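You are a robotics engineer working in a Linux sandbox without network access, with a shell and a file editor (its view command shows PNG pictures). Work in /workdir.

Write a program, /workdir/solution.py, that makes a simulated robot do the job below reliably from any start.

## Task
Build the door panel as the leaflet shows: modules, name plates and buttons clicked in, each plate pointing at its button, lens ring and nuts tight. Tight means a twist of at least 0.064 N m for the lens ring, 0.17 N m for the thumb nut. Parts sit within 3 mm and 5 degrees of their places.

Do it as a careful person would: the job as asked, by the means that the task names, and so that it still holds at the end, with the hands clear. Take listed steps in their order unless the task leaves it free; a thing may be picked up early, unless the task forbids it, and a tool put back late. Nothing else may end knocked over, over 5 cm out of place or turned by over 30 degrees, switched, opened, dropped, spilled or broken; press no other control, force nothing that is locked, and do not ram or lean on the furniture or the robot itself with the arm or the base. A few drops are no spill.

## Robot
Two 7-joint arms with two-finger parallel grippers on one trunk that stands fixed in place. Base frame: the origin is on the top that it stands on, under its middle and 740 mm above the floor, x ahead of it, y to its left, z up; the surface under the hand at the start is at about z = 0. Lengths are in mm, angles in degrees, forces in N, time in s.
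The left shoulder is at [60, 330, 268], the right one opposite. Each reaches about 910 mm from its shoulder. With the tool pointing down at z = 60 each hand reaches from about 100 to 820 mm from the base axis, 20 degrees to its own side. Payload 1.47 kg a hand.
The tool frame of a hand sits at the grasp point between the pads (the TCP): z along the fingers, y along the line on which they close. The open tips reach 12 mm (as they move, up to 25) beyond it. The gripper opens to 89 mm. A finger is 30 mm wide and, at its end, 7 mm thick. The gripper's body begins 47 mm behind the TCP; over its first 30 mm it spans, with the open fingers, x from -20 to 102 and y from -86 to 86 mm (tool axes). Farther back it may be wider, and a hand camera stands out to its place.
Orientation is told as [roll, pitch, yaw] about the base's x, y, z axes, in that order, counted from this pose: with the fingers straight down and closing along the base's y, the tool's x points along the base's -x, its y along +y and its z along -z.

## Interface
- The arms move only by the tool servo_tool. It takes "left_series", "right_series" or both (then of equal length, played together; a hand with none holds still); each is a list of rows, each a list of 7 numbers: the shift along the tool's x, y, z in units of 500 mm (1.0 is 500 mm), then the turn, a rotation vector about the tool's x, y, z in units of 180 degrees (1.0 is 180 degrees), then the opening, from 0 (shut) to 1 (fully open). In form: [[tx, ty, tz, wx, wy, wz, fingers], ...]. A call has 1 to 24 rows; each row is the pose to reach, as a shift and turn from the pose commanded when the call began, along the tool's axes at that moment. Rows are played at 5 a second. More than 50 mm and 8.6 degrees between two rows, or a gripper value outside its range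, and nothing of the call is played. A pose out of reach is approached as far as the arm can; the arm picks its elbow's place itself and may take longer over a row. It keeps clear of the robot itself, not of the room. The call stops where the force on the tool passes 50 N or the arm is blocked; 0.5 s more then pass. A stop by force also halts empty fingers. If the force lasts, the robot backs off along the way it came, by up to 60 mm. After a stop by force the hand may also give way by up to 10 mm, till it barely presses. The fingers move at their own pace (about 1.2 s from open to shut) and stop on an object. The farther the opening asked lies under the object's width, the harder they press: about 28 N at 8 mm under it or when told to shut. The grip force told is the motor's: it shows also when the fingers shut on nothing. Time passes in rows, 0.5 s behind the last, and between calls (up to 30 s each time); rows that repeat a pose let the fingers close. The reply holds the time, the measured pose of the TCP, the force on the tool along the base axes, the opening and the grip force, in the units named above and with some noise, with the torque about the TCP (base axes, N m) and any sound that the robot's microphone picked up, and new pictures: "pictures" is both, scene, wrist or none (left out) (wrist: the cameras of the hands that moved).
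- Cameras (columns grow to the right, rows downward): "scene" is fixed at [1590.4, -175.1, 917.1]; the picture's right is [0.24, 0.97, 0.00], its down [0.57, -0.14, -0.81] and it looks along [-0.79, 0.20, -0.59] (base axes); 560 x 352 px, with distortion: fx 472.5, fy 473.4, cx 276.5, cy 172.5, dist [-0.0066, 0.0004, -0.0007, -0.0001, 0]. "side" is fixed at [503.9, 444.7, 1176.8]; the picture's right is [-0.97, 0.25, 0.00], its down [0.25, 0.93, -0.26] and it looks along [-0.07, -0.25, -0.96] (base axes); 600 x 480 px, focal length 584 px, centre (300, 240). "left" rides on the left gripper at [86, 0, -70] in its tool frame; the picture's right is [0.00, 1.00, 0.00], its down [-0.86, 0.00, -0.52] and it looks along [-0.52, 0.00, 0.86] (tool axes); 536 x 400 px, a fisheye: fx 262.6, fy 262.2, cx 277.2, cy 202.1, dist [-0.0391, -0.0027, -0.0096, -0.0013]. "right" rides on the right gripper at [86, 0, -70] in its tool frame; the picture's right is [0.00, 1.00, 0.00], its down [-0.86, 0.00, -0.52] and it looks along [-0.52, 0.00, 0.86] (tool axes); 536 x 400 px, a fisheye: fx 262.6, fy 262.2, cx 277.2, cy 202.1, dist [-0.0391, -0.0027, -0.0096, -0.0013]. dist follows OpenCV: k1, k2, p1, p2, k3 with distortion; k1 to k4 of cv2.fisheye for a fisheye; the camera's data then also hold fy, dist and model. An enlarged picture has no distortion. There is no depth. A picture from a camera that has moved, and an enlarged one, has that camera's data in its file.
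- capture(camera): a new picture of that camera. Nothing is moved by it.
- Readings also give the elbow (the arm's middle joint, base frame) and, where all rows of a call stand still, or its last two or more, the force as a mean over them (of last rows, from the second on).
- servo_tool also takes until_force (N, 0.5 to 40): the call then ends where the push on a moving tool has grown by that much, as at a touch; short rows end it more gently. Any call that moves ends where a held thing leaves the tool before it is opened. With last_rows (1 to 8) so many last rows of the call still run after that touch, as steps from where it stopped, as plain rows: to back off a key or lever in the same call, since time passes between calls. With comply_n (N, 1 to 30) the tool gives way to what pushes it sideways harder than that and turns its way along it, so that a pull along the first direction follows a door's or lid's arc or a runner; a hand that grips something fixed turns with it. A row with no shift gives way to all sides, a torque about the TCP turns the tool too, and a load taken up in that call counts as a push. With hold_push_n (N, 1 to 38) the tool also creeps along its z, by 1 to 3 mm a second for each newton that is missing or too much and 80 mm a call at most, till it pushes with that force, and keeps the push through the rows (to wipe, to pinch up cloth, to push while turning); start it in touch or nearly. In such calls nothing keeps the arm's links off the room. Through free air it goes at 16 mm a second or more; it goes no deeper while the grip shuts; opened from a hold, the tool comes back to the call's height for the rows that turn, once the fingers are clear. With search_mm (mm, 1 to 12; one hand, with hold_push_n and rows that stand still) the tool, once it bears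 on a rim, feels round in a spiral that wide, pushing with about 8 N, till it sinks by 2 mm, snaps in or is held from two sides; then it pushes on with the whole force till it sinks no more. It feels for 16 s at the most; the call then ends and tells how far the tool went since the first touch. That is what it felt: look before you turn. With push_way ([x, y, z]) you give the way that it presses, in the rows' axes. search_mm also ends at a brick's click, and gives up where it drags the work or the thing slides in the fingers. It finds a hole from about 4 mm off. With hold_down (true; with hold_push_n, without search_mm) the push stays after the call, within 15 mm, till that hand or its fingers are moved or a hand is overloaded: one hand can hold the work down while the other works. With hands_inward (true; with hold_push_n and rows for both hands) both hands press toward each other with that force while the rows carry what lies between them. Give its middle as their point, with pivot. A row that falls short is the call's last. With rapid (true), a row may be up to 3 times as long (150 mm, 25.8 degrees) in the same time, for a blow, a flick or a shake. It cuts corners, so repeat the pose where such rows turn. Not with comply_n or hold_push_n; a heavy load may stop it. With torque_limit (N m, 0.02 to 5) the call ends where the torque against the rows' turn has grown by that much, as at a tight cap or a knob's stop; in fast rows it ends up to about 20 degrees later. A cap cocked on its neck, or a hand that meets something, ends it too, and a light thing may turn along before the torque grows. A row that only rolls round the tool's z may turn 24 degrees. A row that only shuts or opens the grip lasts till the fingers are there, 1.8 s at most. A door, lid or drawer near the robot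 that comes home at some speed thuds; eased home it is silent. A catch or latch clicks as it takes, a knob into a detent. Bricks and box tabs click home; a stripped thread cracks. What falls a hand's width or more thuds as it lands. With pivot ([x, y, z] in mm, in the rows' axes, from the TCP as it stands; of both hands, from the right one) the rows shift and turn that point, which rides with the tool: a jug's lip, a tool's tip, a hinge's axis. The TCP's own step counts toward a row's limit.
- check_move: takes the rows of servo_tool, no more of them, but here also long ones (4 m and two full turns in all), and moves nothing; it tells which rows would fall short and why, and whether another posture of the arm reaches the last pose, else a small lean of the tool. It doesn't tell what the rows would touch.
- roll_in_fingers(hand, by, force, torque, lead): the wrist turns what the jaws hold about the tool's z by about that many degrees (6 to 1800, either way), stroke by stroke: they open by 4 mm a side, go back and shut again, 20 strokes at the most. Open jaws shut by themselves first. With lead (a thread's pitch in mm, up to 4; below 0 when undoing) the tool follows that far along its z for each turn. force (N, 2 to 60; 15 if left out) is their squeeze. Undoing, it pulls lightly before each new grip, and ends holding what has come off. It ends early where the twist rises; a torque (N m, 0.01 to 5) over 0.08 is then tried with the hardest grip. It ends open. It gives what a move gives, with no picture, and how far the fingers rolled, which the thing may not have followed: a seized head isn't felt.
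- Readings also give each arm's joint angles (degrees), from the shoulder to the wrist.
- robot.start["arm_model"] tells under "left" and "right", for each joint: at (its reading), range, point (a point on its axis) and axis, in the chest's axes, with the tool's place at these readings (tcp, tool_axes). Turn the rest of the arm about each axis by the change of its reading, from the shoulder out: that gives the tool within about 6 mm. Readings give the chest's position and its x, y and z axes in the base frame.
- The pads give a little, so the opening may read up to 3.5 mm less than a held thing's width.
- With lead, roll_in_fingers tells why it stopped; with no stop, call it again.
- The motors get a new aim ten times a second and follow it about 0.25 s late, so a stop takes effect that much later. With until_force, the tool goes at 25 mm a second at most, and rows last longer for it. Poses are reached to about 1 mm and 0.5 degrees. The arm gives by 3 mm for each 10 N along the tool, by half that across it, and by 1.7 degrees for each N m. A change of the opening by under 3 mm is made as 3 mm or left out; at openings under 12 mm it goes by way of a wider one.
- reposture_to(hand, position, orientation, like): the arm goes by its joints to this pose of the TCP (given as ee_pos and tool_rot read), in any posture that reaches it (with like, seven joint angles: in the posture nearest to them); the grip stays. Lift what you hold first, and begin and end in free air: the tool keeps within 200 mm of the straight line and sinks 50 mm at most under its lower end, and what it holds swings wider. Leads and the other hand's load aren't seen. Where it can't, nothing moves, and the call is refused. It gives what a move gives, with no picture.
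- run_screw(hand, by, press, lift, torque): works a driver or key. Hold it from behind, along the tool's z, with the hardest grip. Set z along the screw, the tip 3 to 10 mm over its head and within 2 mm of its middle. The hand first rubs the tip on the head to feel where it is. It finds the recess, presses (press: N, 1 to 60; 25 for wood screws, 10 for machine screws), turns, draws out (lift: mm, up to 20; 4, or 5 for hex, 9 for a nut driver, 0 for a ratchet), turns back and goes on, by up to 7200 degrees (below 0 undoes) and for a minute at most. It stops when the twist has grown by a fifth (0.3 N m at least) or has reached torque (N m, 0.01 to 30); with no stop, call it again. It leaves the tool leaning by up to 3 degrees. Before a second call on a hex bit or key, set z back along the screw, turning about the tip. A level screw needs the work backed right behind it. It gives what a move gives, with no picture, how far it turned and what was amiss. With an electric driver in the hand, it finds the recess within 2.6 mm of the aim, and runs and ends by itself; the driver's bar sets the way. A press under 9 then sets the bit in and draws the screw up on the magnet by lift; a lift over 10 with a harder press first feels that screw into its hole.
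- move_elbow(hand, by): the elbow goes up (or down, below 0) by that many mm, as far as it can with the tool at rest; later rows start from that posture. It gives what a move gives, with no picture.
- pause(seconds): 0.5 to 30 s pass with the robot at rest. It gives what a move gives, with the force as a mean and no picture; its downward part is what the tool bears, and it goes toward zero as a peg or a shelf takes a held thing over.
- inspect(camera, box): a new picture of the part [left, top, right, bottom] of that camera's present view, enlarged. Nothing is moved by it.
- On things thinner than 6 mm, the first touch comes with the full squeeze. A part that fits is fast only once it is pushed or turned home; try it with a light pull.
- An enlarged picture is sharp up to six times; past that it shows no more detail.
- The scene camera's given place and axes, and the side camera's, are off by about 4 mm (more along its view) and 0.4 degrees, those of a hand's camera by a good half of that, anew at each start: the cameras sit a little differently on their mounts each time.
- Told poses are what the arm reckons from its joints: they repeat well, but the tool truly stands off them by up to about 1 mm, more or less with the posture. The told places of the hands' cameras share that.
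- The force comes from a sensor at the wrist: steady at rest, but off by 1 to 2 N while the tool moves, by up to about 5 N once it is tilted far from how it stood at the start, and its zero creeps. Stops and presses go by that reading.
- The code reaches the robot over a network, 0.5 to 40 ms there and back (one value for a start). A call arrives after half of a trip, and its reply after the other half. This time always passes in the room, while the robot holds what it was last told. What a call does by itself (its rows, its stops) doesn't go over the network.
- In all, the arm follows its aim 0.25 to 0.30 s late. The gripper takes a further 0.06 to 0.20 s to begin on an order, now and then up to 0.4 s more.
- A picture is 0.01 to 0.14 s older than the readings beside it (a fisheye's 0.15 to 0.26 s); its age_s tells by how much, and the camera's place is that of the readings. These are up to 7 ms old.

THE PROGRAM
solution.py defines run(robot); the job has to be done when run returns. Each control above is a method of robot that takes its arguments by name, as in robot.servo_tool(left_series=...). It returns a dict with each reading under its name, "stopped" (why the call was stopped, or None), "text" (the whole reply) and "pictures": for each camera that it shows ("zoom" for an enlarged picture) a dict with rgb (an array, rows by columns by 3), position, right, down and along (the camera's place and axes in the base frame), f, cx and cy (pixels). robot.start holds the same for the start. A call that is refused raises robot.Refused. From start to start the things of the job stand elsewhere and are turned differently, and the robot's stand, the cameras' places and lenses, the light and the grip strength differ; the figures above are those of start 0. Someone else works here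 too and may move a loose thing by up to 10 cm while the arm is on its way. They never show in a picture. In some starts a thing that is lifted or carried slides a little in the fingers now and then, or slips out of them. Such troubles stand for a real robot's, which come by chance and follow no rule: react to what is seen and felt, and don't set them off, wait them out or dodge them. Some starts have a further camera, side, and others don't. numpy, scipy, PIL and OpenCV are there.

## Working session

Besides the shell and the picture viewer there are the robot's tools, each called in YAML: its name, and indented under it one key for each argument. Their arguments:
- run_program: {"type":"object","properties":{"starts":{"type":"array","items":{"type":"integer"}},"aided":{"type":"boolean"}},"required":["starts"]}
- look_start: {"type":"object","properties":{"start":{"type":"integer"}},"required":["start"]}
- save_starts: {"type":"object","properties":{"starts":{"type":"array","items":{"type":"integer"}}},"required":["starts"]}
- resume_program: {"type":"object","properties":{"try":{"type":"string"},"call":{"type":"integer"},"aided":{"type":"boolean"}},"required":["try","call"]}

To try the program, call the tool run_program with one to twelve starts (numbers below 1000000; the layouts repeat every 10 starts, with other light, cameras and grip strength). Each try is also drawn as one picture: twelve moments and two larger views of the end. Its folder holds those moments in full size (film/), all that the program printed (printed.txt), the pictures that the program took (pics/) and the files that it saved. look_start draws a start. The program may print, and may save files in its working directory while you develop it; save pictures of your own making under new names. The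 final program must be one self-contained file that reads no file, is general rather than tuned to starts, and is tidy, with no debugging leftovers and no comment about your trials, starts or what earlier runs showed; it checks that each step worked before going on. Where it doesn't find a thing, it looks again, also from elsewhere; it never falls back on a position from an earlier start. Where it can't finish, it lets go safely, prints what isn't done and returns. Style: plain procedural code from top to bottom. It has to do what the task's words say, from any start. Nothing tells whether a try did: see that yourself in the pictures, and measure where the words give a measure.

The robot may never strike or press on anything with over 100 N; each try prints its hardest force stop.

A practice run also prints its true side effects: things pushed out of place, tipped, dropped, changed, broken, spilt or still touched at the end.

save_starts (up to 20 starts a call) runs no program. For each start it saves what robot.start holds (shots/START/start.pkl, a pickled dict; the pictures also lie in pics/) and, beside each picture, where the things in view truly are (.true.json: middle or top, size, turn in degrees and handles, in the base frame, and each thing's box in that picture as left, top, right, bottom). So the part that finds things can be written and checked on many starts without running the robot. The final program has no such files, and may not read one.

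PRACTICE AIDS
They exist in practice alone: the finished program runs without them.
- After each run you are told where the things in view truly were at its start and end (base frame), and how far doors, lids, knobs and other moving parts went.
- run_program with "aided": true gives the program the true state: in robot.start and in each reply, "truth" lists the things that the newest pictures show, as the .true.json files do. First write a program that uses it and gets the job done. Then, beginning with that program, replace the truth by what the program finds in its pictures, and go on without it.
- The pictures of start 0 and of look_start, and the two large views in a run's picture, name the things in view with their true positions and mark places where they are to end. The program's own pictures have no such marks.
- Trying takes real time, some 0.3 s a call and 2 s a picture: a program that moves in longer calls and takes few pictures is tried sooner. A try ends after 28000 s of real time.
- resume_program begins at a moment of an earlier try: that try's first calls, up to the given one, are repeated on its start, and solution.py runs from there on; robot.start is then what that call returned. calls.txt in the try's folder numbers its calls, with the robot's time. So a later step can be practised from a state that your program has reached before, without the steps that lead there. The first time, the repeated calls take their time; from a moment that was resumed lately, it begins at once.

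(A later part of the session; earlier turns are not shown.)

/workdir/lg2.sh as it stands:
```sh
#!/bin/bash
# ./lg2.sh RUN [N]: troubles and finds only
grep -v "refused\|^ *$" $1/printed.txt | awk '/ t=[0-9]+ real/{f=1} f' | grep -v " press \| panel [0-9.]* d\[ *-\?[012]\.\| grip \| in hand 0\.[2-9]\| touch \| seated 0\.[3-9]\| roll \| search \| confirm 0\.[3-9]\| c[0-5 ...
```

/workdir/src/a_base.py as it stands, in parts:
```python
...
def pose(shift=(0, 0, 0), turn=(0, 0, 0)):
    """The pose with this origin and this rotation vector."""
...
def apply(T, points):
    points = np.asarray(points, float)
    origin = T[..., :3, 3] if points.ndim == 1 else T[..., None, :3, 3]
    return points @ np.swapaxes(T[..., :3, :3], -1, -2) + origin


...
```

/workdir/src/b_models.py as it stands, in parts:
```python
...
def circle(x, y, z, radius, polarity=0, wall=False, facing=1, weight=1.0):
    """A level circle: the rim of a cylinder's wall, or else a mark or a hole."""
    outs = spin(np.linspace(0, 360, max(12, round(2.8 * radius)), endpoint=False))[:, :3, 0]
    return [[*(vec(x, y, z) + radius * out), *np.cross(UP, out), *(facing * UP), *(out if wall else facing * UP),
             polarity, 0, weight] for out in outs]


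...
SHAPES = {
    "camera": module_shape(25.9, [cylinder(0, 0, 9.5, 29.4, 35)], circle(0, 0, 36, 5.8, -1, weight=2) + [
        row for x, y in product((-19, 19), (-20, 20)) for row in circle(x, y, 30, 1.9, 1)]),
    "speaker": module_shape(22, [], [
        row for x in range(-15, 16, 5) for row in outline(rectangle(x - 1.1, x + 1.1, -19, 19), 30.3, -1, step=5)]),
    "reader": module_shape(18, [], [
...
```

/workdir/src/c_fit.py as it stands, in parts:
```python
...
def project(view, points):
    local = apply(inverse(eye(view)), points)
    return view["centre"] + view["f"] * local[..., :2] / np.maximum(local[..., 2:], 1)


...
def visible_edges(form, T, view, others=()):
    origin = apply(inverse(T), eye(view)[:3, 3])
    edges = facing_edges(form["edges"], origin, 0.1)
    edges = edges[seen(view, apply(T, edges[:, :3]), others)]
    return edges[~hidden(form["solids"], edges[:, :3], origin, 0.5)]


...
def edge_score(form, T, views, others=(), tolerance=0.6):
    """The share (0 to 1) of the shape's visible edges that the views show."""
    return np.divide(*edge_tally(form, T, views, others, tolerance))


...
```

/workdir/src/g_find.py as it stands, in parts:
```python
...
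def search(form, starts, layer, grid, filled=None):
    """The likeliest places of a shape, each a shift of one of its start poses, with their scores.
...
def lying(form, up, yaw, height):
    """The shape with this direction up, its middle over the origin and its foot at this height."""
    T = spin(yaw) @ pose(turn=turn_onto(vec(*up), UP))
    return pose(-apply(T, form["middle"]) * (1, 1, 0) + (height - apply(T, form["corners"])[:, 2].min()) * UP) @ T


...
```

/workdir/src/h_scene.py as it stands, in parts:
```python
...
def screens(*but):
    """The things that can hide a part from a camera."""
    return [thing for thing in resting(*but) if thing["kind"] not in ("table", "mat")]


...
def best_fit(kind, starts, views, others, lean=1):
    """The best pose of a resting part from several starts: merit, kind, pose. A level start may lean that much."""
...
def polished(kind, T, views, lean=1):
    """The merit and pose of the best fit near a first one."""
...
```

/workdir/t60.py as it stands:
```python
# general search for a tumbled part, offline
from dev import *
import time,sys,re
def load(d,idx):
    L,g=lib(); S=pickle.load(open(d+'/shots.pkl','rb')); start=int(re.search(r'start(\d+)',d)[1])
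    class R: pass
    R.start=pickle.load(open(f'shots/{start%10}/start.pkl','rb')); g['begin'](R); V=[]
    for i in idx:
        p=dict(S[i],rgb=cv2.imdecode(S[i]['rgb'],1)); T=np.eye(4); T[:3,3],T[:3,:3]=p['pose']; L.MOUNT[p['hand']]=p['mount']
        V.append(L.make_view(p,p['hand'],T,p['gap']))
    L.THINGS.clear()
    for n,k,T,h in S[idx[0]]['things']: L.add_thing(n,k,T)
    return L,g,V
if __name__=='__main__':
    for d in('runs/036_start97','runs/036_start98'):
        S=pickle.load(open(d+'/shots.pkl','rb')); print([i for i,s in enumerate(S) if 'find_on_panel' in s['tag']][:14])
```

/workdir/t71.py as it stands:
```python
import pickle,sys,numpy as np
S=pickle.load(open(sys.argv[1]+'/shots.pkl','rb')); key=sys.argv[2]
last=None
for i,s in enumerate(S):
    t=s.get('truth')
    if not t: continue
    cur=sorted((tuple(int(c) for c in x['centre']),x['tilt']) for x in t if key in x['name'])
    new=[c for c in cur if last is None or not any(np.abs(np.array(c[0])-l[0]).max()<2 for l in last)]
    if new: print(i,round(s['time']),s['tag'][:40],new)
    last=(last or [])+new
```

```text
start 155: the program ran to its end; ended at 1906 s after 1004 calls; force stops 0; side effects: none; picture: runs/043_start155/film.png
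truly, at the start (base frame, mm): side rail middle [421.0, 149.0, 23.0], turned -54.0 degrees; end block middle [441.0, 266.0, 16.0], turned 133.0 degrees; side rail middle [541.0, 124.0, 23.0], turned -40.0 degrees; end block middle [212.0, 454.0, 10.0], turned 86.0 degrees; camera module middle [531.0, -320.0, 18.0], turned 139.0 degrees; speaker module middle [684.0, -264.0, 23.0], turned -127.0 degrees; reader module middle [662.0, -113.0, 23.0], turned 132.0 degrees; lens ring middle [728.0, -177.0, 14.0], turned 135.0 degrees; white name plate middle [126.0, 209.0, 16.0], turned 32.0 degrees; call button middle [285.0, 230.0, 16.0], turned -9.0 degrees; yellow name plate middle [237.0, 131.0, 16.0], turned 135.0 degrees; call button middle [240.0, 219.0, 16.0], turned 135.0 degrees; green name plate middle [165.0, 185.0, 16.0], turned -68.0 degrees; call button middle [223.0, 266.0, 16.0], turned 148.0 degrees; thumb nut middle [223.0, 329.0, 16.0], turned 135.0 degrees; thumb nut middle [308.0, 420.0, 8.0], turned -113.0 degrees
truly, at the end (base frame, mm): side rail middle [400.0, -25.0, 53.0], turned 135.0 degrees; end block middle [524.0, -98.0, 48.0], turned -45.0 degrees; side rail middle [449.0, 25.0, 53.0], turned -45.0 degrees; end block middle [325.0, 99.0, 48.0], turned 135.0 degrees; camera module middle [496.0, -71.0, 38.0], turned 134.0 degrees; speaker module middle [459.0, -35.0, 35.0], turned 135.0 degrees; reader module middle [428.0, -4.0, 35.0], turned 135.0 degrees; lens ring middle [496.0, -71.0, 56.0], turned 25.0 degrees; white name plate middle [405.0, 34.0, 46.0], turned 136.0 degrees; call button middle [385.0, 15.0, 46.0], turned -91.0 degrees; yellow name plate middle [381.0, 58.0, 46.0], turned 135.0 degrees; call button middle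 [337.0, 63.0, 46.0], turned 144.0 degrees; green name plate middle [357.0, 82.0, 46.0], turned 135.0 degrees; call button middle [361.0, 39.0, 46.0], turned -139.0 degrees; thumb nut middle [322.0, 102.0, 66.0], turned 17.0 degrees; thumb nut middle [526.0, -102.0, 66.0], turned -127.0 degrees
                                                                                                                                                                                                                                                                                                                                                                                                                                                                                                                                                                                                                                                                                                                                                                                                                                                                                                                                                                                                                                                                                                                                                                                                                                                                                                                                                                                                                                                                                                                                                                                                                                                                                                                                                                                                                                                                                                                                                                                                                                                                                                                                                                                        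                                                                                                                                                                                                                                                                                                                                                                              
end 1905.7 real 3293 done 16

start 156: the program ran to its end; ended at 1406 s after 707 calls; force stops 0; side effects: none; picture: runs/043_start156/film.png
truly, at the start (base frame, mm): side rail middle [333.0, 146.0, 23.0], turned 138.0 degrees; end block middle [350.0, 321.0, 10.0], turned -137.0 degrees; side rail middle [641.0, -44.0, 23.0], turned -76.0 degrees; end block middle [501.0, 155.0, 13.0], turned -146.0 degrees; camera module middle [458.0, -394.0, 18.0], turned -147.0 degrees; speaker module middle [791.0, -363.0, 15.0], turned -176.0 degrees; reader module middle [640.0, -227.0, 23.0], turned 91.0 degrees; lens ring middle [728.0, -247.0, 14.0], turned 135.0 degrees; white name plate middle [139.0, 145.0, 16.0], turned -43.0 degrees; call button middle [283.0, 106.0, 16.0], turned 135.0 degrees; yellow name plate middle [237.0, 60.0, 16.0], turned 135.0 degrees; call button middle [240.0, 148.0, 16.0], turned 135.0 degrees; green name plate middle [182.0, 93.0, 16.0], turned -103.0 degrees; call button middle [180.0, 208.0, 16.0], turned -148.0 degrees; thumb nut middle [223.0, 258.0, 16.0], turned 135.0 degrees; thumb nut middle [196.0, 317.0, 8.0], turned 117.0 degrees
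truly, at the end (base frame, mm): side rail middle [399.0, -95.0, 53.0], turned 135.0 degrees; end block middle [524.0, -169.0, 48.0], turned -45.0 degrees; side rail middle [449.0, -46.0, 53.0], turned -45.0 degrees; end block middle [325.0, 28.0, 48.0], turned 135.0 degrees; camera module middle [496.0, -142.0, 38.0], turned 134.0 degrees; speaker module middle [459.0, -106.0, 35.0], turned 135.0 degrees; reader module middle [428.0, -74.0, 35.0], turned -45.0 degrees; lens ring middle [496.0, -142.0, 56.0], turned 122.0 degrees; white name plate middle [405.0, -37.0, 46.0], turned 135.0 degrees; call button middle [337.0, -8.0, 46.0], turned 138.0 degrees; yellow name plate middle [381.0, -13.0, 46.0], turned 135.0 degrees; call button middle [361.0, -32.0, 46.0], turned 65.0 degrees; green name plate middle [357.0, 11.0, 46.0], turned 136.0 degrees; call button middle [385.0, -56.0, 46.0], turned -93.0 degrees; thumb nut middle [322.0, 31.0, 66.0], turned 102.0 degrees; thumb nut middle [527.0, -172.0, 66.0], turned -147.0 degrees
                                                                                                                                                                                                                                                                                                                                                                                                                                                                                                                                                                                                                                                                                                                                                                                                                                                                                                                                                                                                                                                                                                                                                                                                                                                                                                                                                                                                   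                                                                                                                                                                                                                                                                                                                                                                                                                                                                                                                                                                                                                                                                                                                                                                                                                                                                                                                                                                                                                                                                                                                                                                   
end 1405.9 real 2631 done 16

start 157: the program ran to its end; ended at 1547 s after 725 calls; force stops 0; side effects: none; picture: runs/043_start157/film.png
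truly, at the start (base frame, mm): side rail middle [494.0, 70.0, 23.0], turned 135.0 degrees; end block middle [444.0, 246.0, 18.0], turned -61.0 degrees; side rail middle [572.0, 110.0, 23.0], turned 112.0 degrees; end block middle [291.0, 303.0, 18.0], turned 135.0 degrees; camera module middle [580.0, -191.0, 26.0], turned 135.0 degrees; speaker module middle [635.0, -242.0, 23.0], turned -100.0 degrees; reader module middle [753.0, -88.0, 23.0], turned 122.0 degrees; lens ring middle [690.0, -161.0, 14.0], turned 45.0 degrees; white name plate middle [69.0, 124.0, 8.0], turned 36.0 degrees; call button middle [271.0, 182.0, 16.0], turned -165.0 degrees; yellow name plate middle [293.0, 141.0, 16.0], turned -70.0 degrees; call button middle [240.0, 219.0, 16.0], turned 135.0 degrees; green name plate middle [182.0, 182.0, 16.0], turned 63.0 degrees; call button middle [203.0, 291.0, 16.0], turned -154.0 degrees; thumb nut middle [221.0, 344.0, 16.0], turned 45.0 degrees; thumb nut middle [243.0, 382.0, 16.0], turned -15.0 degrees
truly, at the end (base frame, mm): side rail middle [399.0, -25.0, 53.0], turned 135.0 degrees; end block middle [325.0, 98.0, 48.0], turned 135.0 degrees; side rail middle [449.0, 24.0, 53.0], turned -45.0 degrees; end block middle [523.0, -98.0, 48.0], turned -45.0 degrees; camera module middle [496.0, -72.0, 38.0], turned 134.0 degrees; speaker module middle [459.0, -35.0, 35.0], turned 135.0 degrees; reader module middle [428.0, -3.0, 35.0], turned -45.0 degrees; lens ring middle [496.0, -72.0, 56.0], turned -68.0 degrees; white name plate middle [404.0, 34.0, 46.0], turned 135.0 degrees; call button middle [385.0, 15.0, 46.0], turned 107.0 degrees; yellow name plate middle [380.0, 58.0, 46.0], turned 135.0 degrees; call button middle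 [337.0, 63.0, 46.0], turned 50.0 degrees; green name plate middle [356.0, 82.0, 46.0], turned 136.0 degrees; call button middle [361.0, 39.0, 46.0], turned 172.0 degrees; thumb nut middle [322.0, 102.0, 66.0], turned -133.0 degrees; thumb nut middle [526.0, -102.0, 66.0], turned -163.0 degrees
                                                                                                                                                                                                                                                                                                                                                                                                                                                                                                                                                                                                                                                                                                                                                                                                                                                                                                                                                                                                                                                                                                                                                                                                                                                                                                                                                                                                                                                                                                                                                                                                                                                                                                                                                                                                                                                                                                                                                                                                                                                                                                                                                                                        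                                                                                                                                                                                                                                                                                                                                                                              
end 1547.0 real 2984 done 16

start 158: the simulator could not run this start; take another

start 159: the program ran to its end; ended at 2639 s after 1708 calls; force stops 0; side effects: panel end1 on the floor; picture: runs/043_start159/film.png
truly, at the start (base frame, mm): side rail middle [494.0, 0.0, 23.0], turned 135.0 degrees; end block middle [403.0, 152.0, 18.0], turned -57.0 degrees; side rail middle [634.0, 16.0, 20.0], turned -60.0 degrees; end block middle [375.0, 252.0, 17.0], turned 167.0 degrees; camera module middle [601.0, -271.0, 26.0], turned -95.0 degrees; speaker module middle [685.0, -437.0, 15.0], turned -50.0 degrees; reader module middle [749.0, -152.0, 23.0], turned -77.0 degrees; lens ring middle [716.0, -257.0, 14.0], turned 22.0 degrees; white name plate middle [101.0, 193.0, 12.0], turned 77.0 degrees; call button middle [285.0, 127.0, 16.0], turned -154.0 degrees; yellow name plate middle [237.0, 60.0, 16.0], turned 135.0 degrees; call button middle [220.0, 161.0, 16.0], turned -171.0 degrees; green name plate middle [103.0, -15.0, 8.0], turned -16.0 degrees; call button middle [193.0, 221.0, 16.0], turned -114.0 degrees; thumb nut middle [223.0, 258.0, 16.0], turned 135.0 degrees; thumb nut middle [207.0, 390.0, 8.0], turned 118.0 degrees
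truly, at the end (base frame, mm): side rail middle [400.0, -96.0, 53.0], turned 135.0 degrees; end block middle [327.0, 28.0, 48.0], turned 135.0 degrees; side rail middle [450.0, -47.0, 53.0], turned -45.0 degrees; end block middle [828.0, 102.0, -730.0], turned -153.0 degrees; camera module middle [496.0, -143.0, 38.0], turned -46.0 degrees; speaker module middle [459.0, -106.0, 35.0], turned -45.0 degrees; reader module middle [428.0, -75.0, 35.0], turned -45.0 degrees; lens ring middle [496.0, -143.0, 56.0], turned -80.0 degrees; white name plate middle [405.0, -37.0, 46.0], turned 135.0 degrees; call button middle [337.0, -8.0, 46.0], turned -161.0 degrees; yellow name plate middle [381.0, -13.0, 46.0], turned 136.0 degrees; call button middle [361.0, -32.0, 46.0], turned -148.0 degrees; green name plate middle [357.0, 11.0, 46.0], turned 135.0 degrees; call button middle [385.0, -57.0, 46.0], turned -48.0 degrees; thumb nut middle [223.0, 258.0, 16.0], turned 135.0 degrees; thumb nut middle [207.0, 390.0, 8.0], turned 118.0 degrees
                                                                                                                                                                                                                                                                                                                                                                                                                                                                                                                                                                                                                                                                                                                                                                                                                                                                                                                                                                                                                                                                                                                                                                                                                                                                                                                                                                                                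                                                                                                                                                                                                                                                                                                                                                                                                                                                                                                                                                                                                                                                                                                                                                                                                                                                                                                                                                                                                                                                                                                                                                                      
end 2638.8 real 4543 done 13
```

```bash
cd /workdir; cp solution.py old/sol_043.py; for d in runs/043_*; do echo $d $(grep -E "^[a-z ]+: " $d/printed.txt | cut -c1-60 | tr '\n' ';' | cut -c1-500); done; echo; ./lg2.sh runs/043_start150 70
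```

```text
runs/043_start150 nut: the nut slipped out of the fingers;nut: the nut is not in sight;nut: the nut is not in sight;nut: the nut is not in sight;nut: the nut is not in sight;nut: the nut is not in sight;nut: the nut is not in sight;nut: the nut is not in sight;
runs/043_start151 camera: the camera slipped out of the fingers;ring: the ring slipped out of the fingers;block: the block slipped out of the fingers;nut: the nut does not get tight;
runs/043_start152 speaker: the fingers did not close on the speaker;nut: the fingers met something on the way to the nut;nut: the fingers met something on the way to the nut;nut: the nut does not get tight;
runs/043_start153 white plate: the fingers did not close on the white plate;
runs/043_start154 rail: the rail slipped out of the fingers;block: the block slipped out of the fingers;
runs/043_start155 ring: the ring slipped out of the fingers;button: the button slipped out of the fingers;nut: the nut slipped out of the fingers;
runs/043_start156
runs/043_start157 button: the fingers did not close on the button;
runs/043_start159 camera: the camera slipped out of the fingers;rail: the rail slipped out of the fingers;block: the block slipped out of the fingers;block: the block is not in sight;block: the block is not in sight;block: the block is not in sight;block: the block is not in sight;block: the block is not in sight;block: the block is not in sight;block: the block is not in sight;

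speaker t=392 right c10.6 w54 A[ 4 653 38 -20 -28 -41] B[ 66 633 55 -35 -28 129]
 446 speaker 0.52 d[349.9 255.9 30. ] r[ 13.1 -89.3 13.1] 
speaker t=446 right c9.9 w54 A[ 67 624 50 -34 -29 130] B[ 39 494 67 -45 -5 -84]
 782 green plate 0.38 d[115.2 57.7 0. ] r[-0. 0. 23.] 
nut: the nut slipped out of the fingers
 1724 tumbled 0.23 d[469. 157.3 11.6] r[-33.4 14.2 -87.8] 
 2070 tumbled 0.21 d[472.7 155.5 9.5] r[-17. 13.3 20.2] 
nut: the nut is not in sight
 2447 tumbled 0.21 d[466.9 160.3 16.3] r[ 89.5 1.1 127.6] 
nut: the nut is not in sight
 2721 tumbled 0.21 d[471.3 154.1 10.6] r[ 5.8 41.9 126. ] 
nut: the nut is not in sight
 3037 tumbled 0.20 d[472.7 159.5 8.6] r[13.9 5.9 80.9] 
nut: the nut is not in sight
 3358 tumbled 0.21 d[472.9 157. 9.1] r[-6.4 14.1 36.8] 
nut: the nut is not in sight
 3644 tumbled 0.20 d[468.9 161.8 12.3] r[ 13.7 31. -23.5] 
nut: the nut is not in sight
 3898 tumbled 0.23 d[472.1 156.2 9.2] r[ -22.4 -22.5 -172.9] 
nut: the nut is not in sight
Giving up: the nut is not in sight. Parts not in place: nut
end 3921.6 real 5793 done 15
```

```bash
cd /workdir && ./lg2.sh runs/043_start159 30; python3 t71.py runs/043_start159 block; python3 t71.py runs/043_start150 nut
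```

```text
camera: the camera slipped out of the fingers
 354 camera 0.72 d[ 604.3 -262.6 8. ] r[ 0. -0. -89.4] 
rail: the rail slipped out of the fingers
 923 seated 0.08 d[ 0.2 0.1 -0.5] r[ 1. 0.3 -180. ] 
 954 rail 0.46 d[531.3 -28.1 8. ] r[ -0. -0. -51.5] 
block: the block slipped out of the fingers
 1191 tumbled -0.13 d[445.6 -47.1 64.4] r[ 69.1 30.8 -118.9] 
 1403 tumbled 0.11 d[346.9 -84.9 25.7] r[-33.9 78.9 36.2] 
block: the block is not in sight
 1614 tumbled 0.12 d[350.8 -79.3 15.1] r[ 24.8 -57.6 39.1] 
block: the block is not in sight
 1813 tumbled 0.00 d[402.7 22.6 23. ] r[-32. 73.7 37.3] 
block: the block is not in sight
 2008 tumbled 0.10 d[354.8 -78.3 21.4] r[ 71. 30.4 -120.1] 
block: the block is not in sight
 2218 tumbled 0.11 d[ 365.7 -103.3 26.5] r[-31.6 80.5 36.5] 
block: the block is not in sight
 2430 tumbled 0.12 d[360.8 -83.9 21.9] r[ 71.7 30. -119.5] 
block: the block is not in sight
 2623 tumbled -0.21 d[451.5 -98.6 70.9] r[ 45.6 112.3 -29.3] 
block: the block is not in sight
Giving up: the block is not in sight. Parts not in place: block, nut, nut
end 2638.8 real 4543 done 13
0 16 overview<<genexpr><overviews [((375, 252, 17), 10), ((403, 152, 18), 0)]
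121 1020 measure<set_in<bring [((326, 28, 99), 0)]
123 1032 seat_view<check_seat<bring [((327, 28, 48), 0)]
125 1048 overview<<genexpr><overviews [((828, 102, -730), 180)]
0 16 overview<<genexpr><overviews [((211, 317, 16), 0), ((236, 356, 16), 0)]
127 1137 measure<set_in<bring [((323, 102, 98), 0)]
129 1324 seat_view<check_seat<screw [((322, 101, 66), 0)]
131 1340 measure<put_down<fetch [((364, 223, 76), 0)]
132 1362 confirm<take<fetch [((363, 224, 16), 0)]
133 1376 overview<<genexpr><overviews [((475, 159, 18), 53)]
```

```bash
cd /workdir && ./lg.py runs/043_start159 1000 1060 | cut -c1-170; awk '$2>1028 && $2<1052' runs/043_start159/calls.txt | tr '\n' ';'; echo; python3 - <<'E'
import pickle,numpy as np
np.set_printoptions(suppress=True,linewidth=200)
S=pickle.load(open('runs/043_start159/shots.pkl','rb'))
for i in range(122,127): s=S[i]; print(i,s['time'],s['tag'],s['hand'],s['pose'][0].round(),[(x['centre'],x['tilt']) for x in s['truth'] if 'block' in x['name']],[(n,T[:3,3].round(),h) for n,k,T,h in s['things'] if k in('block','panel')])
E
./lg.py runs/043_start150 1325 1380 | cut -c1-170; cat shot.py; ls runs/043_start159 runs/043_start159/film
```

```text
   1006 confirm 0.66 d[-0.4 -0.1 -0. ] r[0.1 0. 0.1]
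   1011 grip -0.30 d[ 0.1 0.2 -0. ] r[ 0.1 -0.2 -0.2]
   1020 in hand 0.37 d[ 0.3 -0. 0. ] r[-0. 0.3 -0. ]
   1020 panel 0.53 d[-0.4 0.6 -0.2] r[-0. 0. 0.]
   1029 touch 0.00 d[-0.4 -0.6 0.8] r[ 0.1 -0.1 0. ] F[-0.3, 0.3, -0.5]
   1032 panel 0.51 d[-0.8 0.6 0.1] r[-0. -0. -0.]
   1032 seated 0.30 d[-0.1 0.2 1.9] r[ 0.9 -0.3 -0.1]
block t=1032 left c1.3 w32 A[-13 322 46 -8 5 -90] B[-47 685 81 0 0 92]
   1035 confirm 0.62 d[-0.6 -0.4 -0.2] r[ 0.1 -0. -0. ]
   1042 grip -0.30 d[-0.7 -0.5 -0.1] r[ 0. -0.1 0.2]
block: the block slipped out of the fingers
676 1028.7 s servo_tool;677 1029.7 s servo_tool;678 1030.8 s servo_tool;679 1031.8 s servo_tool;680 1031.8 s inspect;681 1033.0 s check_move;682 1035.1 s servo_tool;683 1035.1 s inspect;684 1037.4 s reposture_to;685 1038.6 s servo_tool;686 1040.7 s servo_tool;687 1042.5 s servo_tool;688 1043.8 s servo_tool;689 1043.9 s check_move;690 1045.3 s servo_tool;691 1045.4 s check_move;692 1048.3 s servo_tool;693 1048.3 s inspect;694 1048.4 s check_move;695 1050.2 s servo_tool;696 1050.2 s inspect;697 1050.3 s check_move;
122 1019.8 seat_view<set_in<bring left [322.  31. 123.] [([326.0, 28.0, 99.0], 0), ([375.0, 252.0, 17.0], 9)] [('panel', array([424., -70.,   8.]), None), ('block', array([322.,  31.,  90.]), 'left'), ('block', array([369., 252.,   7.]), None)]
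123 1031.8 seat_view<check_seat<bring left [323.  30. 132.] [([327.0, 28.0, 48.0], 0), ([375.0, 252.0, 17.0], 9)] [('panel', array([424., -70.,   8.]), None), ('block', array([323.,  31.,  39.]), None), ('block', array([369., 252.,   7.]), None)]
124 1035.1 confirm<take<fetch left [377. 260. 125.] [([327.0, 28.0, 48.0], 0), ([375.0, 252.0, 17.0], 9)] [('panel', array([424., -70.,   8.]), None), ('block', array([322.,  31.,  38.]), None), ('block', array([369., 252.,   7.]), None)]
125 1048.3 overview<<genexpr><overviews left [310. 312. 406.] [([327.0, 28.0, 48.0], 0), ([828.0, 102.0, -730.0], 180)] [('panel', array([424., -70.,   8.]), None), ('block', array([322.,  31.,  38.]), None)]
126 1050.2 overview<<genexpr><overviews left [307. 227. 386.] [([327.0, 28.0, 48.0], 0), ([828.0, 102.0, -730.0], 180)] [('panel', array([424., -70.,   8.]), None), ('block', array([322.,  31.,  38.]), None)]
   1329 confirm 0.45 d[ 0.9 -0.2 0. ] r[-0. -0. -0.1]
   1336 grip 0.20 d[ 0.3 0.6 -0. ] r[ 0.3 0.3 -0.1]
   1340 in hand 0.36 d[-0.1 -0. -0.9] r[-0. 0.6 -0. ]
nut t=1350 left c0.4 w23 A[-19 322 38 0 0 93] B[-43 635 92 0 0 -92]
   1362 confirm 0.42 d[-0.7 -0.6 0. ] r[-0. 0. 0.]
   1367 grip 0.20 d[ 0.6 -0.2 -0.1] r[ 0.1 0. -0. ]
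nut: the nut slipped out of the fingers
#!/usr/bin/env python3
# ./shot.py RUN t0 t1 [tagpart] : montage of the shots in that span, with known things drawn
import sys,cv2,pickle,numpy as np
S=pickle.load(open(sys.argv[1]+'/shots.pkl','rb')); spans=[a.split(':') for a in sys.argv[2:]]
c=[(i,s) for i,s in enumerate(S) if any(float(a[0])<=s['time']<=float(a[1]) and (len(a)<3 or a[2] in s['tag']) for a in spans)][:12]
print([(i,s['tag'].split('<')[0],s['hand'][0],round(s['time'])) for i,s in c]); w=400 if len(c)>6 else 500; n=4 if len(c)>6 else 3
ims=[cv2.putText(cv2.resize(cv2.imdecode(s['rgb'],1)[...,::-1],(w,w)).copy(),f"{i} {s['time']:.0f}",(5,20),0,.7,(0,0,255),2) for i,s in c]
ims+=[ims[0]*0]*(-len(ims)%n); cv2.imwrite('v/a.png',np.vstack([np.hstack(ims[k:k+n]) for k in range(0,len(ims),n)]))
runs/043_start159:
calls.txt
checks.pkl
film
film.png
pics
printed.txt
shots.pkl
solution.py
things.pkl

runs/043_start159/film:
00_0s.png
01_47s.png
02_115s.png
03_185s.png
04_343s.png
05_523s.png
06_869s.png
07_1079s.png
08_1338s.png
09_1665s.png
10_2169s.png
11_2639s.png
```

```bash
cd /workdir && cat > t86.py <<'E'
# where slipped parts came to lie, in the panel frame
import pickle,sys,re,numpy as np,glob
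for d in sys.argv[1:]:
    L=[l for l in open(d+'/printed.txt') if l.strip() and 'refused' not in l]
    if not any('slipped' in l for l in L): continue
    S=pickle.load(open(d+'/shots.pkl','rb')); P=[T for n,k,T,h in S[-1]['things'] if k=='panel'][0]; loc=lambda p:(np.linalg.inv(P)@np.r_[p,1])[:3].round().astype(int)
    t=0
    for l in L:
        m=re.match(r'\s+(\d+) (\D+?) -?[\d.]+ d',l)
        if m: t=int(m[1]); last=m[2]
        m=re.search(r'the ([a-z ]+) slipped',l)
        if m:
            key=m[1].replace(' plate',' name'); b=max((s for s in S if s['time']<t and 'confirm' in s['tag']),key=lambda s:s['time'])
            A=[x for x in b['truth'] if key in x['name']]; a=min(A,key=lambda x:np.linalg.norm(np.array(x['centre'][:2])-b['pose'][0][:2]))
            old=[x['centre'] for s in S if s['time']<=t for x in (s['truth'] or []) if key in x['name']]
            new=[x for s in S if t<s['time']<t+60 for x in (s['truth'] or []) if key in x['name'] and min(np.linalg.norm(np.subtract(x['centre'],o)) for o in old)>2]
            print(d[5:],key,last,'from',loc(a['centre']),'to',new and (loc(new[0]['centre']).tolist(),new[0]['tilt']),new and int(np.linalg.norm(np.subtract(new[0]['centre'],a['centre'])[:2])))
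E
python3 t86.py runs/037_* runs/038_* runs/040_* runs/043_* 2>&1 | cut -c1-130; ./shot.py runs/043_start150 1400:1730:study; 
```

```text
037_start110 reader grip from [-232  -50   15] to ([-192, -46, 18], 90) 39
037_start110 nut grip from [377 -74   8] to ([380, -38, 8], 180) 36
037_start110 nut grip from [   1 -115    8] to [] []
037_start112 ring grip from [-330  -50    6] to ([-270, -48, 6], 0) 60
037_start112 button grip from [ 200 -115    8] to [] []
037_start112 button grip from [ 200 -115    8] to ([201, -113, 8], 180) 2
037_start113 white name grip from [-160 -140    8] to ([-63, -54, 9], 90) 129
037_start114 block grip from [ 327 -162   10] to ([328, -159, 10], 0) 2
037_start117 reader grip from [-295 -170   15] to ([-218, -163, 18], 90) 76
038_start120 camera grip from [-319  183   10] to ([-221, 69, 18], 0) 150
038_start120 reader grip from [-235  -49   15] to ([-225, -50, 15], 0) 10
038_start120 green name grip from [236 241   0] to ([210, 267, 0], 0) 36
038_start122 camera grip from [-266   49   18] to ([-288, 36, 18], 0) 25
038_start122 speaker grip from [-363  104   12] to ([-347, 111, 11], 10) 17
038_start122 reader grip from [-257 -128   15] to ([-252, -109, 15], 0) 19
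038_start122 nut grip from [ 243 -196    1] to ([-7, -112, 8], 0) 263
038_start122 nut grip from [  -7 -112    8] to [] []
038_start126 nut grip from [374 -91   8] to ([408, -71, 4], 149) 39
038_start128 white name grip from [259 191   0] to ([295, 123, 0], 0) 77
040_start130 reader grip from [-234  -49   15] to ([-246, -45, 15], 0) 12
040_start134 block grip from [ 327 -162   10] to ([149, -156, 10], 0) 178
040_start134 nut grip from [388 -86   8] to ([261, -93, 8], 180) 126
040_start139 rail grip from [  0 -99  15] to ([0, -127, 4], 118) 27
040_start139 nut grip from [ 200 -115    8] to [] []
043_start150 nut grip from [ 201 -115    8] to ([76, -148, 10], 53) 129
043_start151 camera grip from [-245   25   18] to ([-270, 11, 18], 0) 28
043_start151 ring grip from [-347  -45    6] to ([-242, -43, 6], 0) 105
043_start151 block grip from [ 308 -120   10] to ([72, -106, 10], 0) 236
043_start154 rail grip from [  0 -99  15] to ([-1, -76, 7], 90) 22
043_start154 block grip from [ 327 -162   10] to ([-8, -98, 10], 0) 340
043_start155 ring grip from [-340  -88    6] to ([-288, -80, 6], 0) 53
043_start155 button grip from [285 -24   8] to ([203, -24, 8], 0) 82
043_start155 nut grip from [ 379 -215    0] to ([157, -63, 11], 84) 268
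043_start159 camera grip from [-267   17   18] to ([-263, 9, 18], 0) 9
043_start159 rail grip from [ -87 -211   12] to ([-46, -105, 15], 0) 113
043_start159 block grip from [ 263 -194    9] to ([-164, -407, -738], 180) 477
[(138, 'study', 'l', 1404), (139, 'study', 'l', 1407), (140, 'study', 'r', 1423), (141, 'study', 'l', 1433), (155, 'study', 'l', 1490), (156, 'study', 'l', 1493), (157, 'study', 'l', 1495), (158, 'study', 'l', 1497), (159, 'study', 'r', 1514), (160, 'study', 'l', 1537), (161, 'study', 'l', 1539), (162, 'study', 'l', 1552)]
```

View /workdir/v/a.png

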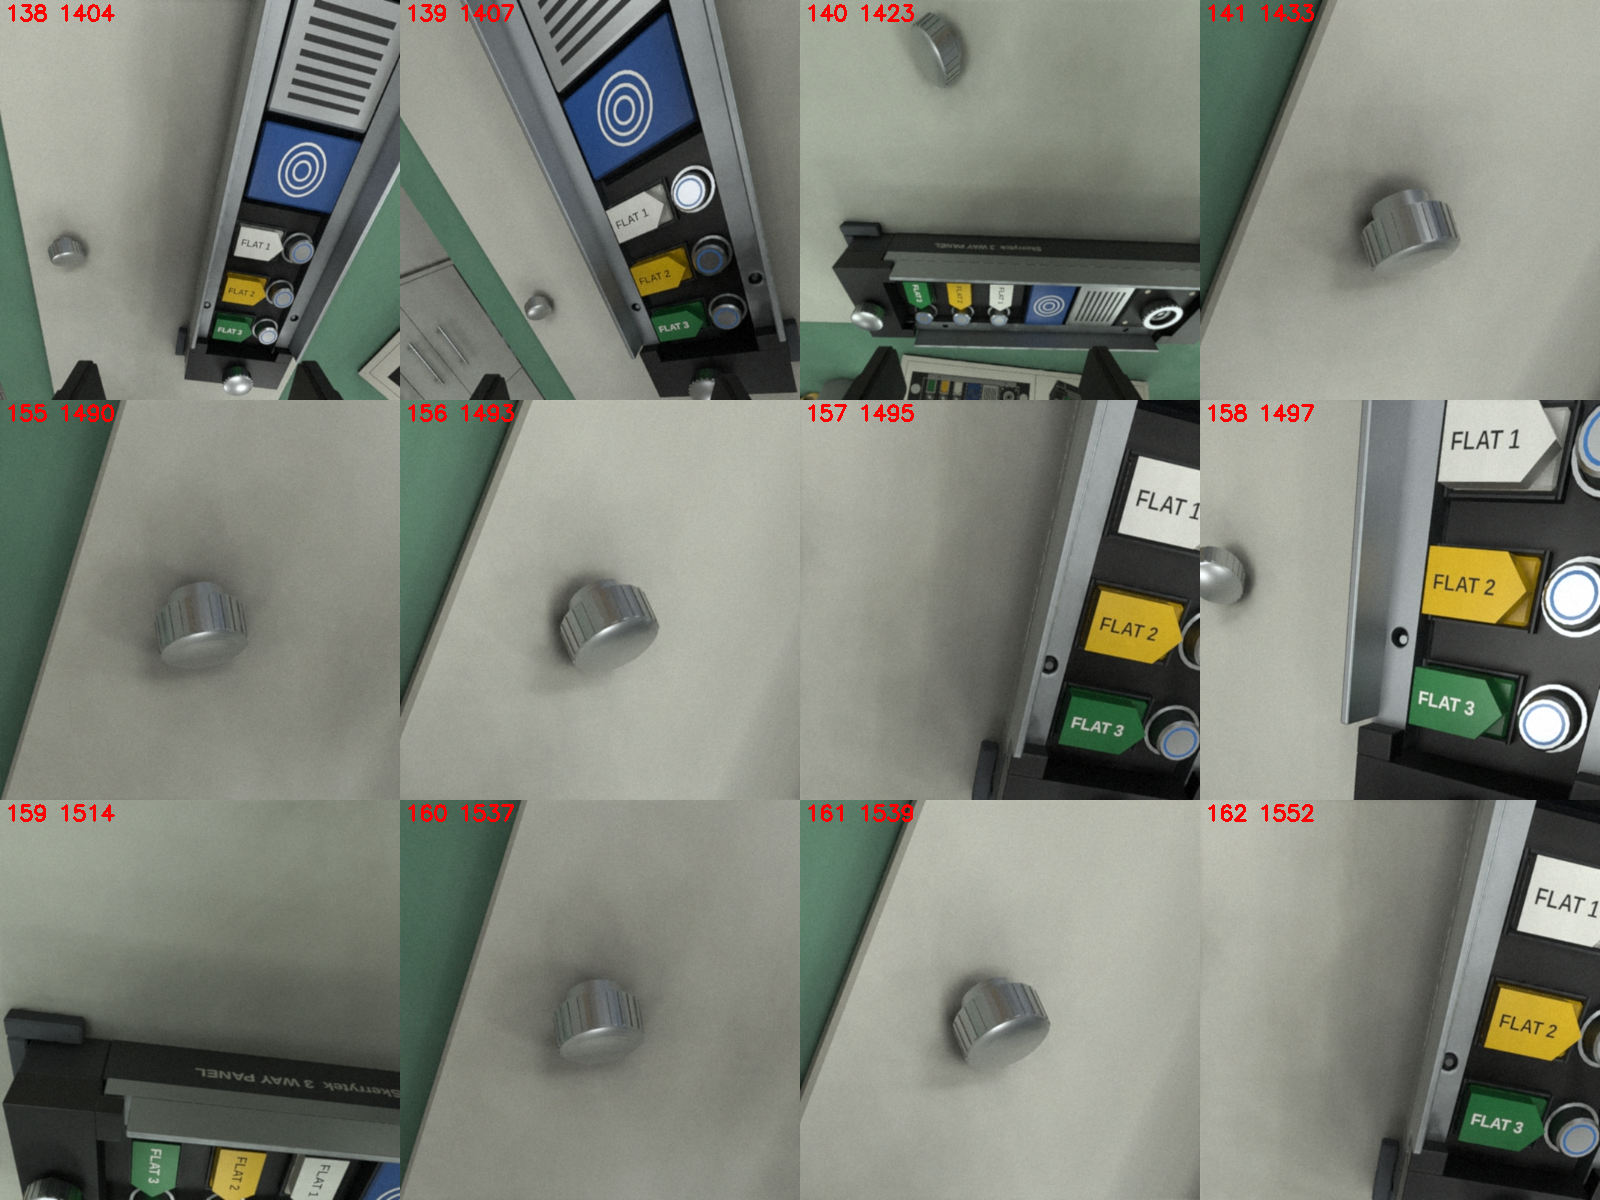

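```bash
cd /workdir && cat > t87.py <<'E'
from t60 import *
np.set_printoptions(suppress=True,linewidth=200)
L,g,V=load('runs/043_start150',[141,155,156,160,161,140])
f=L.SHAPES['nut']; ims=[]
for tilt in (47,53):
  up=(np.sin(np.radians(tilt)),0,np.cos(np.radians(tilt)))
  R=sorted((L.best_fit('nut',[L.pose((475,159,0))@L.lying(f,up,yaw,8)],V[:3],L.screens()) for yaw in range(0,360,20)),key=lambda o:-o[0])
  m,_,T=R[0]; m2,T=L.polished('nut',T,V[:3]); print(tilt,[round(r[0],2) for r in R[:5]],round(m2,2),T[2,:3].round(2),L.apply(T,f['middle']).round(1),[round(L.edge_score(f,T,[v]),2) for v in V])
for v in V:
    e=L.visible_edges(f,T,v,L.screens()); P=L.project(v,L.apply(T,e[:,:3])); c=P.mean(0); r=np.ptp(P,axis=0).max()*.75; k=500/2/r
    im=cv2.warpAffine(v['rgb'][...,::-1],np.array([[k,0,250-k*c[0]],[0,k,250-k*c[1]]]),(500,500))
    for p in (P-c)*k+250: cv2.circle(im,tuple(p.round().astype(int).tolist()),2,(0,0,255),-1)
    ims.append(im)
cv2.imwrite('v/b.png',np.vstack([np.hstack(ims[:3]),np.hstack(ims[3:])]))
E
python3 t87.py
```

```text
47 [np.float64(0.36), np.float64(0.34), np.float64(0.17), np.float64(0.15), np.float64(0.13)] 0.39 [0.75 0.25 0.61] [475.7 158.8  19.3] [np.float64(0.38), np.float64(0.3), np.float64(0.42), np.float64(0.26), np.float64(0.39), np.float64(0.08)]
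53 [np.float64(0.37), np.float64(0.37), np.float64(0.15), np.float64(0.14), np.float64(0.14)] 0.39 [0.69 0.4  0.61] [475.8 158.8  19.4] [np.float64(0.37), np.float64(0.31), np.float64(0.43), np.float64(0.26), np.float64(0.37), np.float64(0.07)]
```

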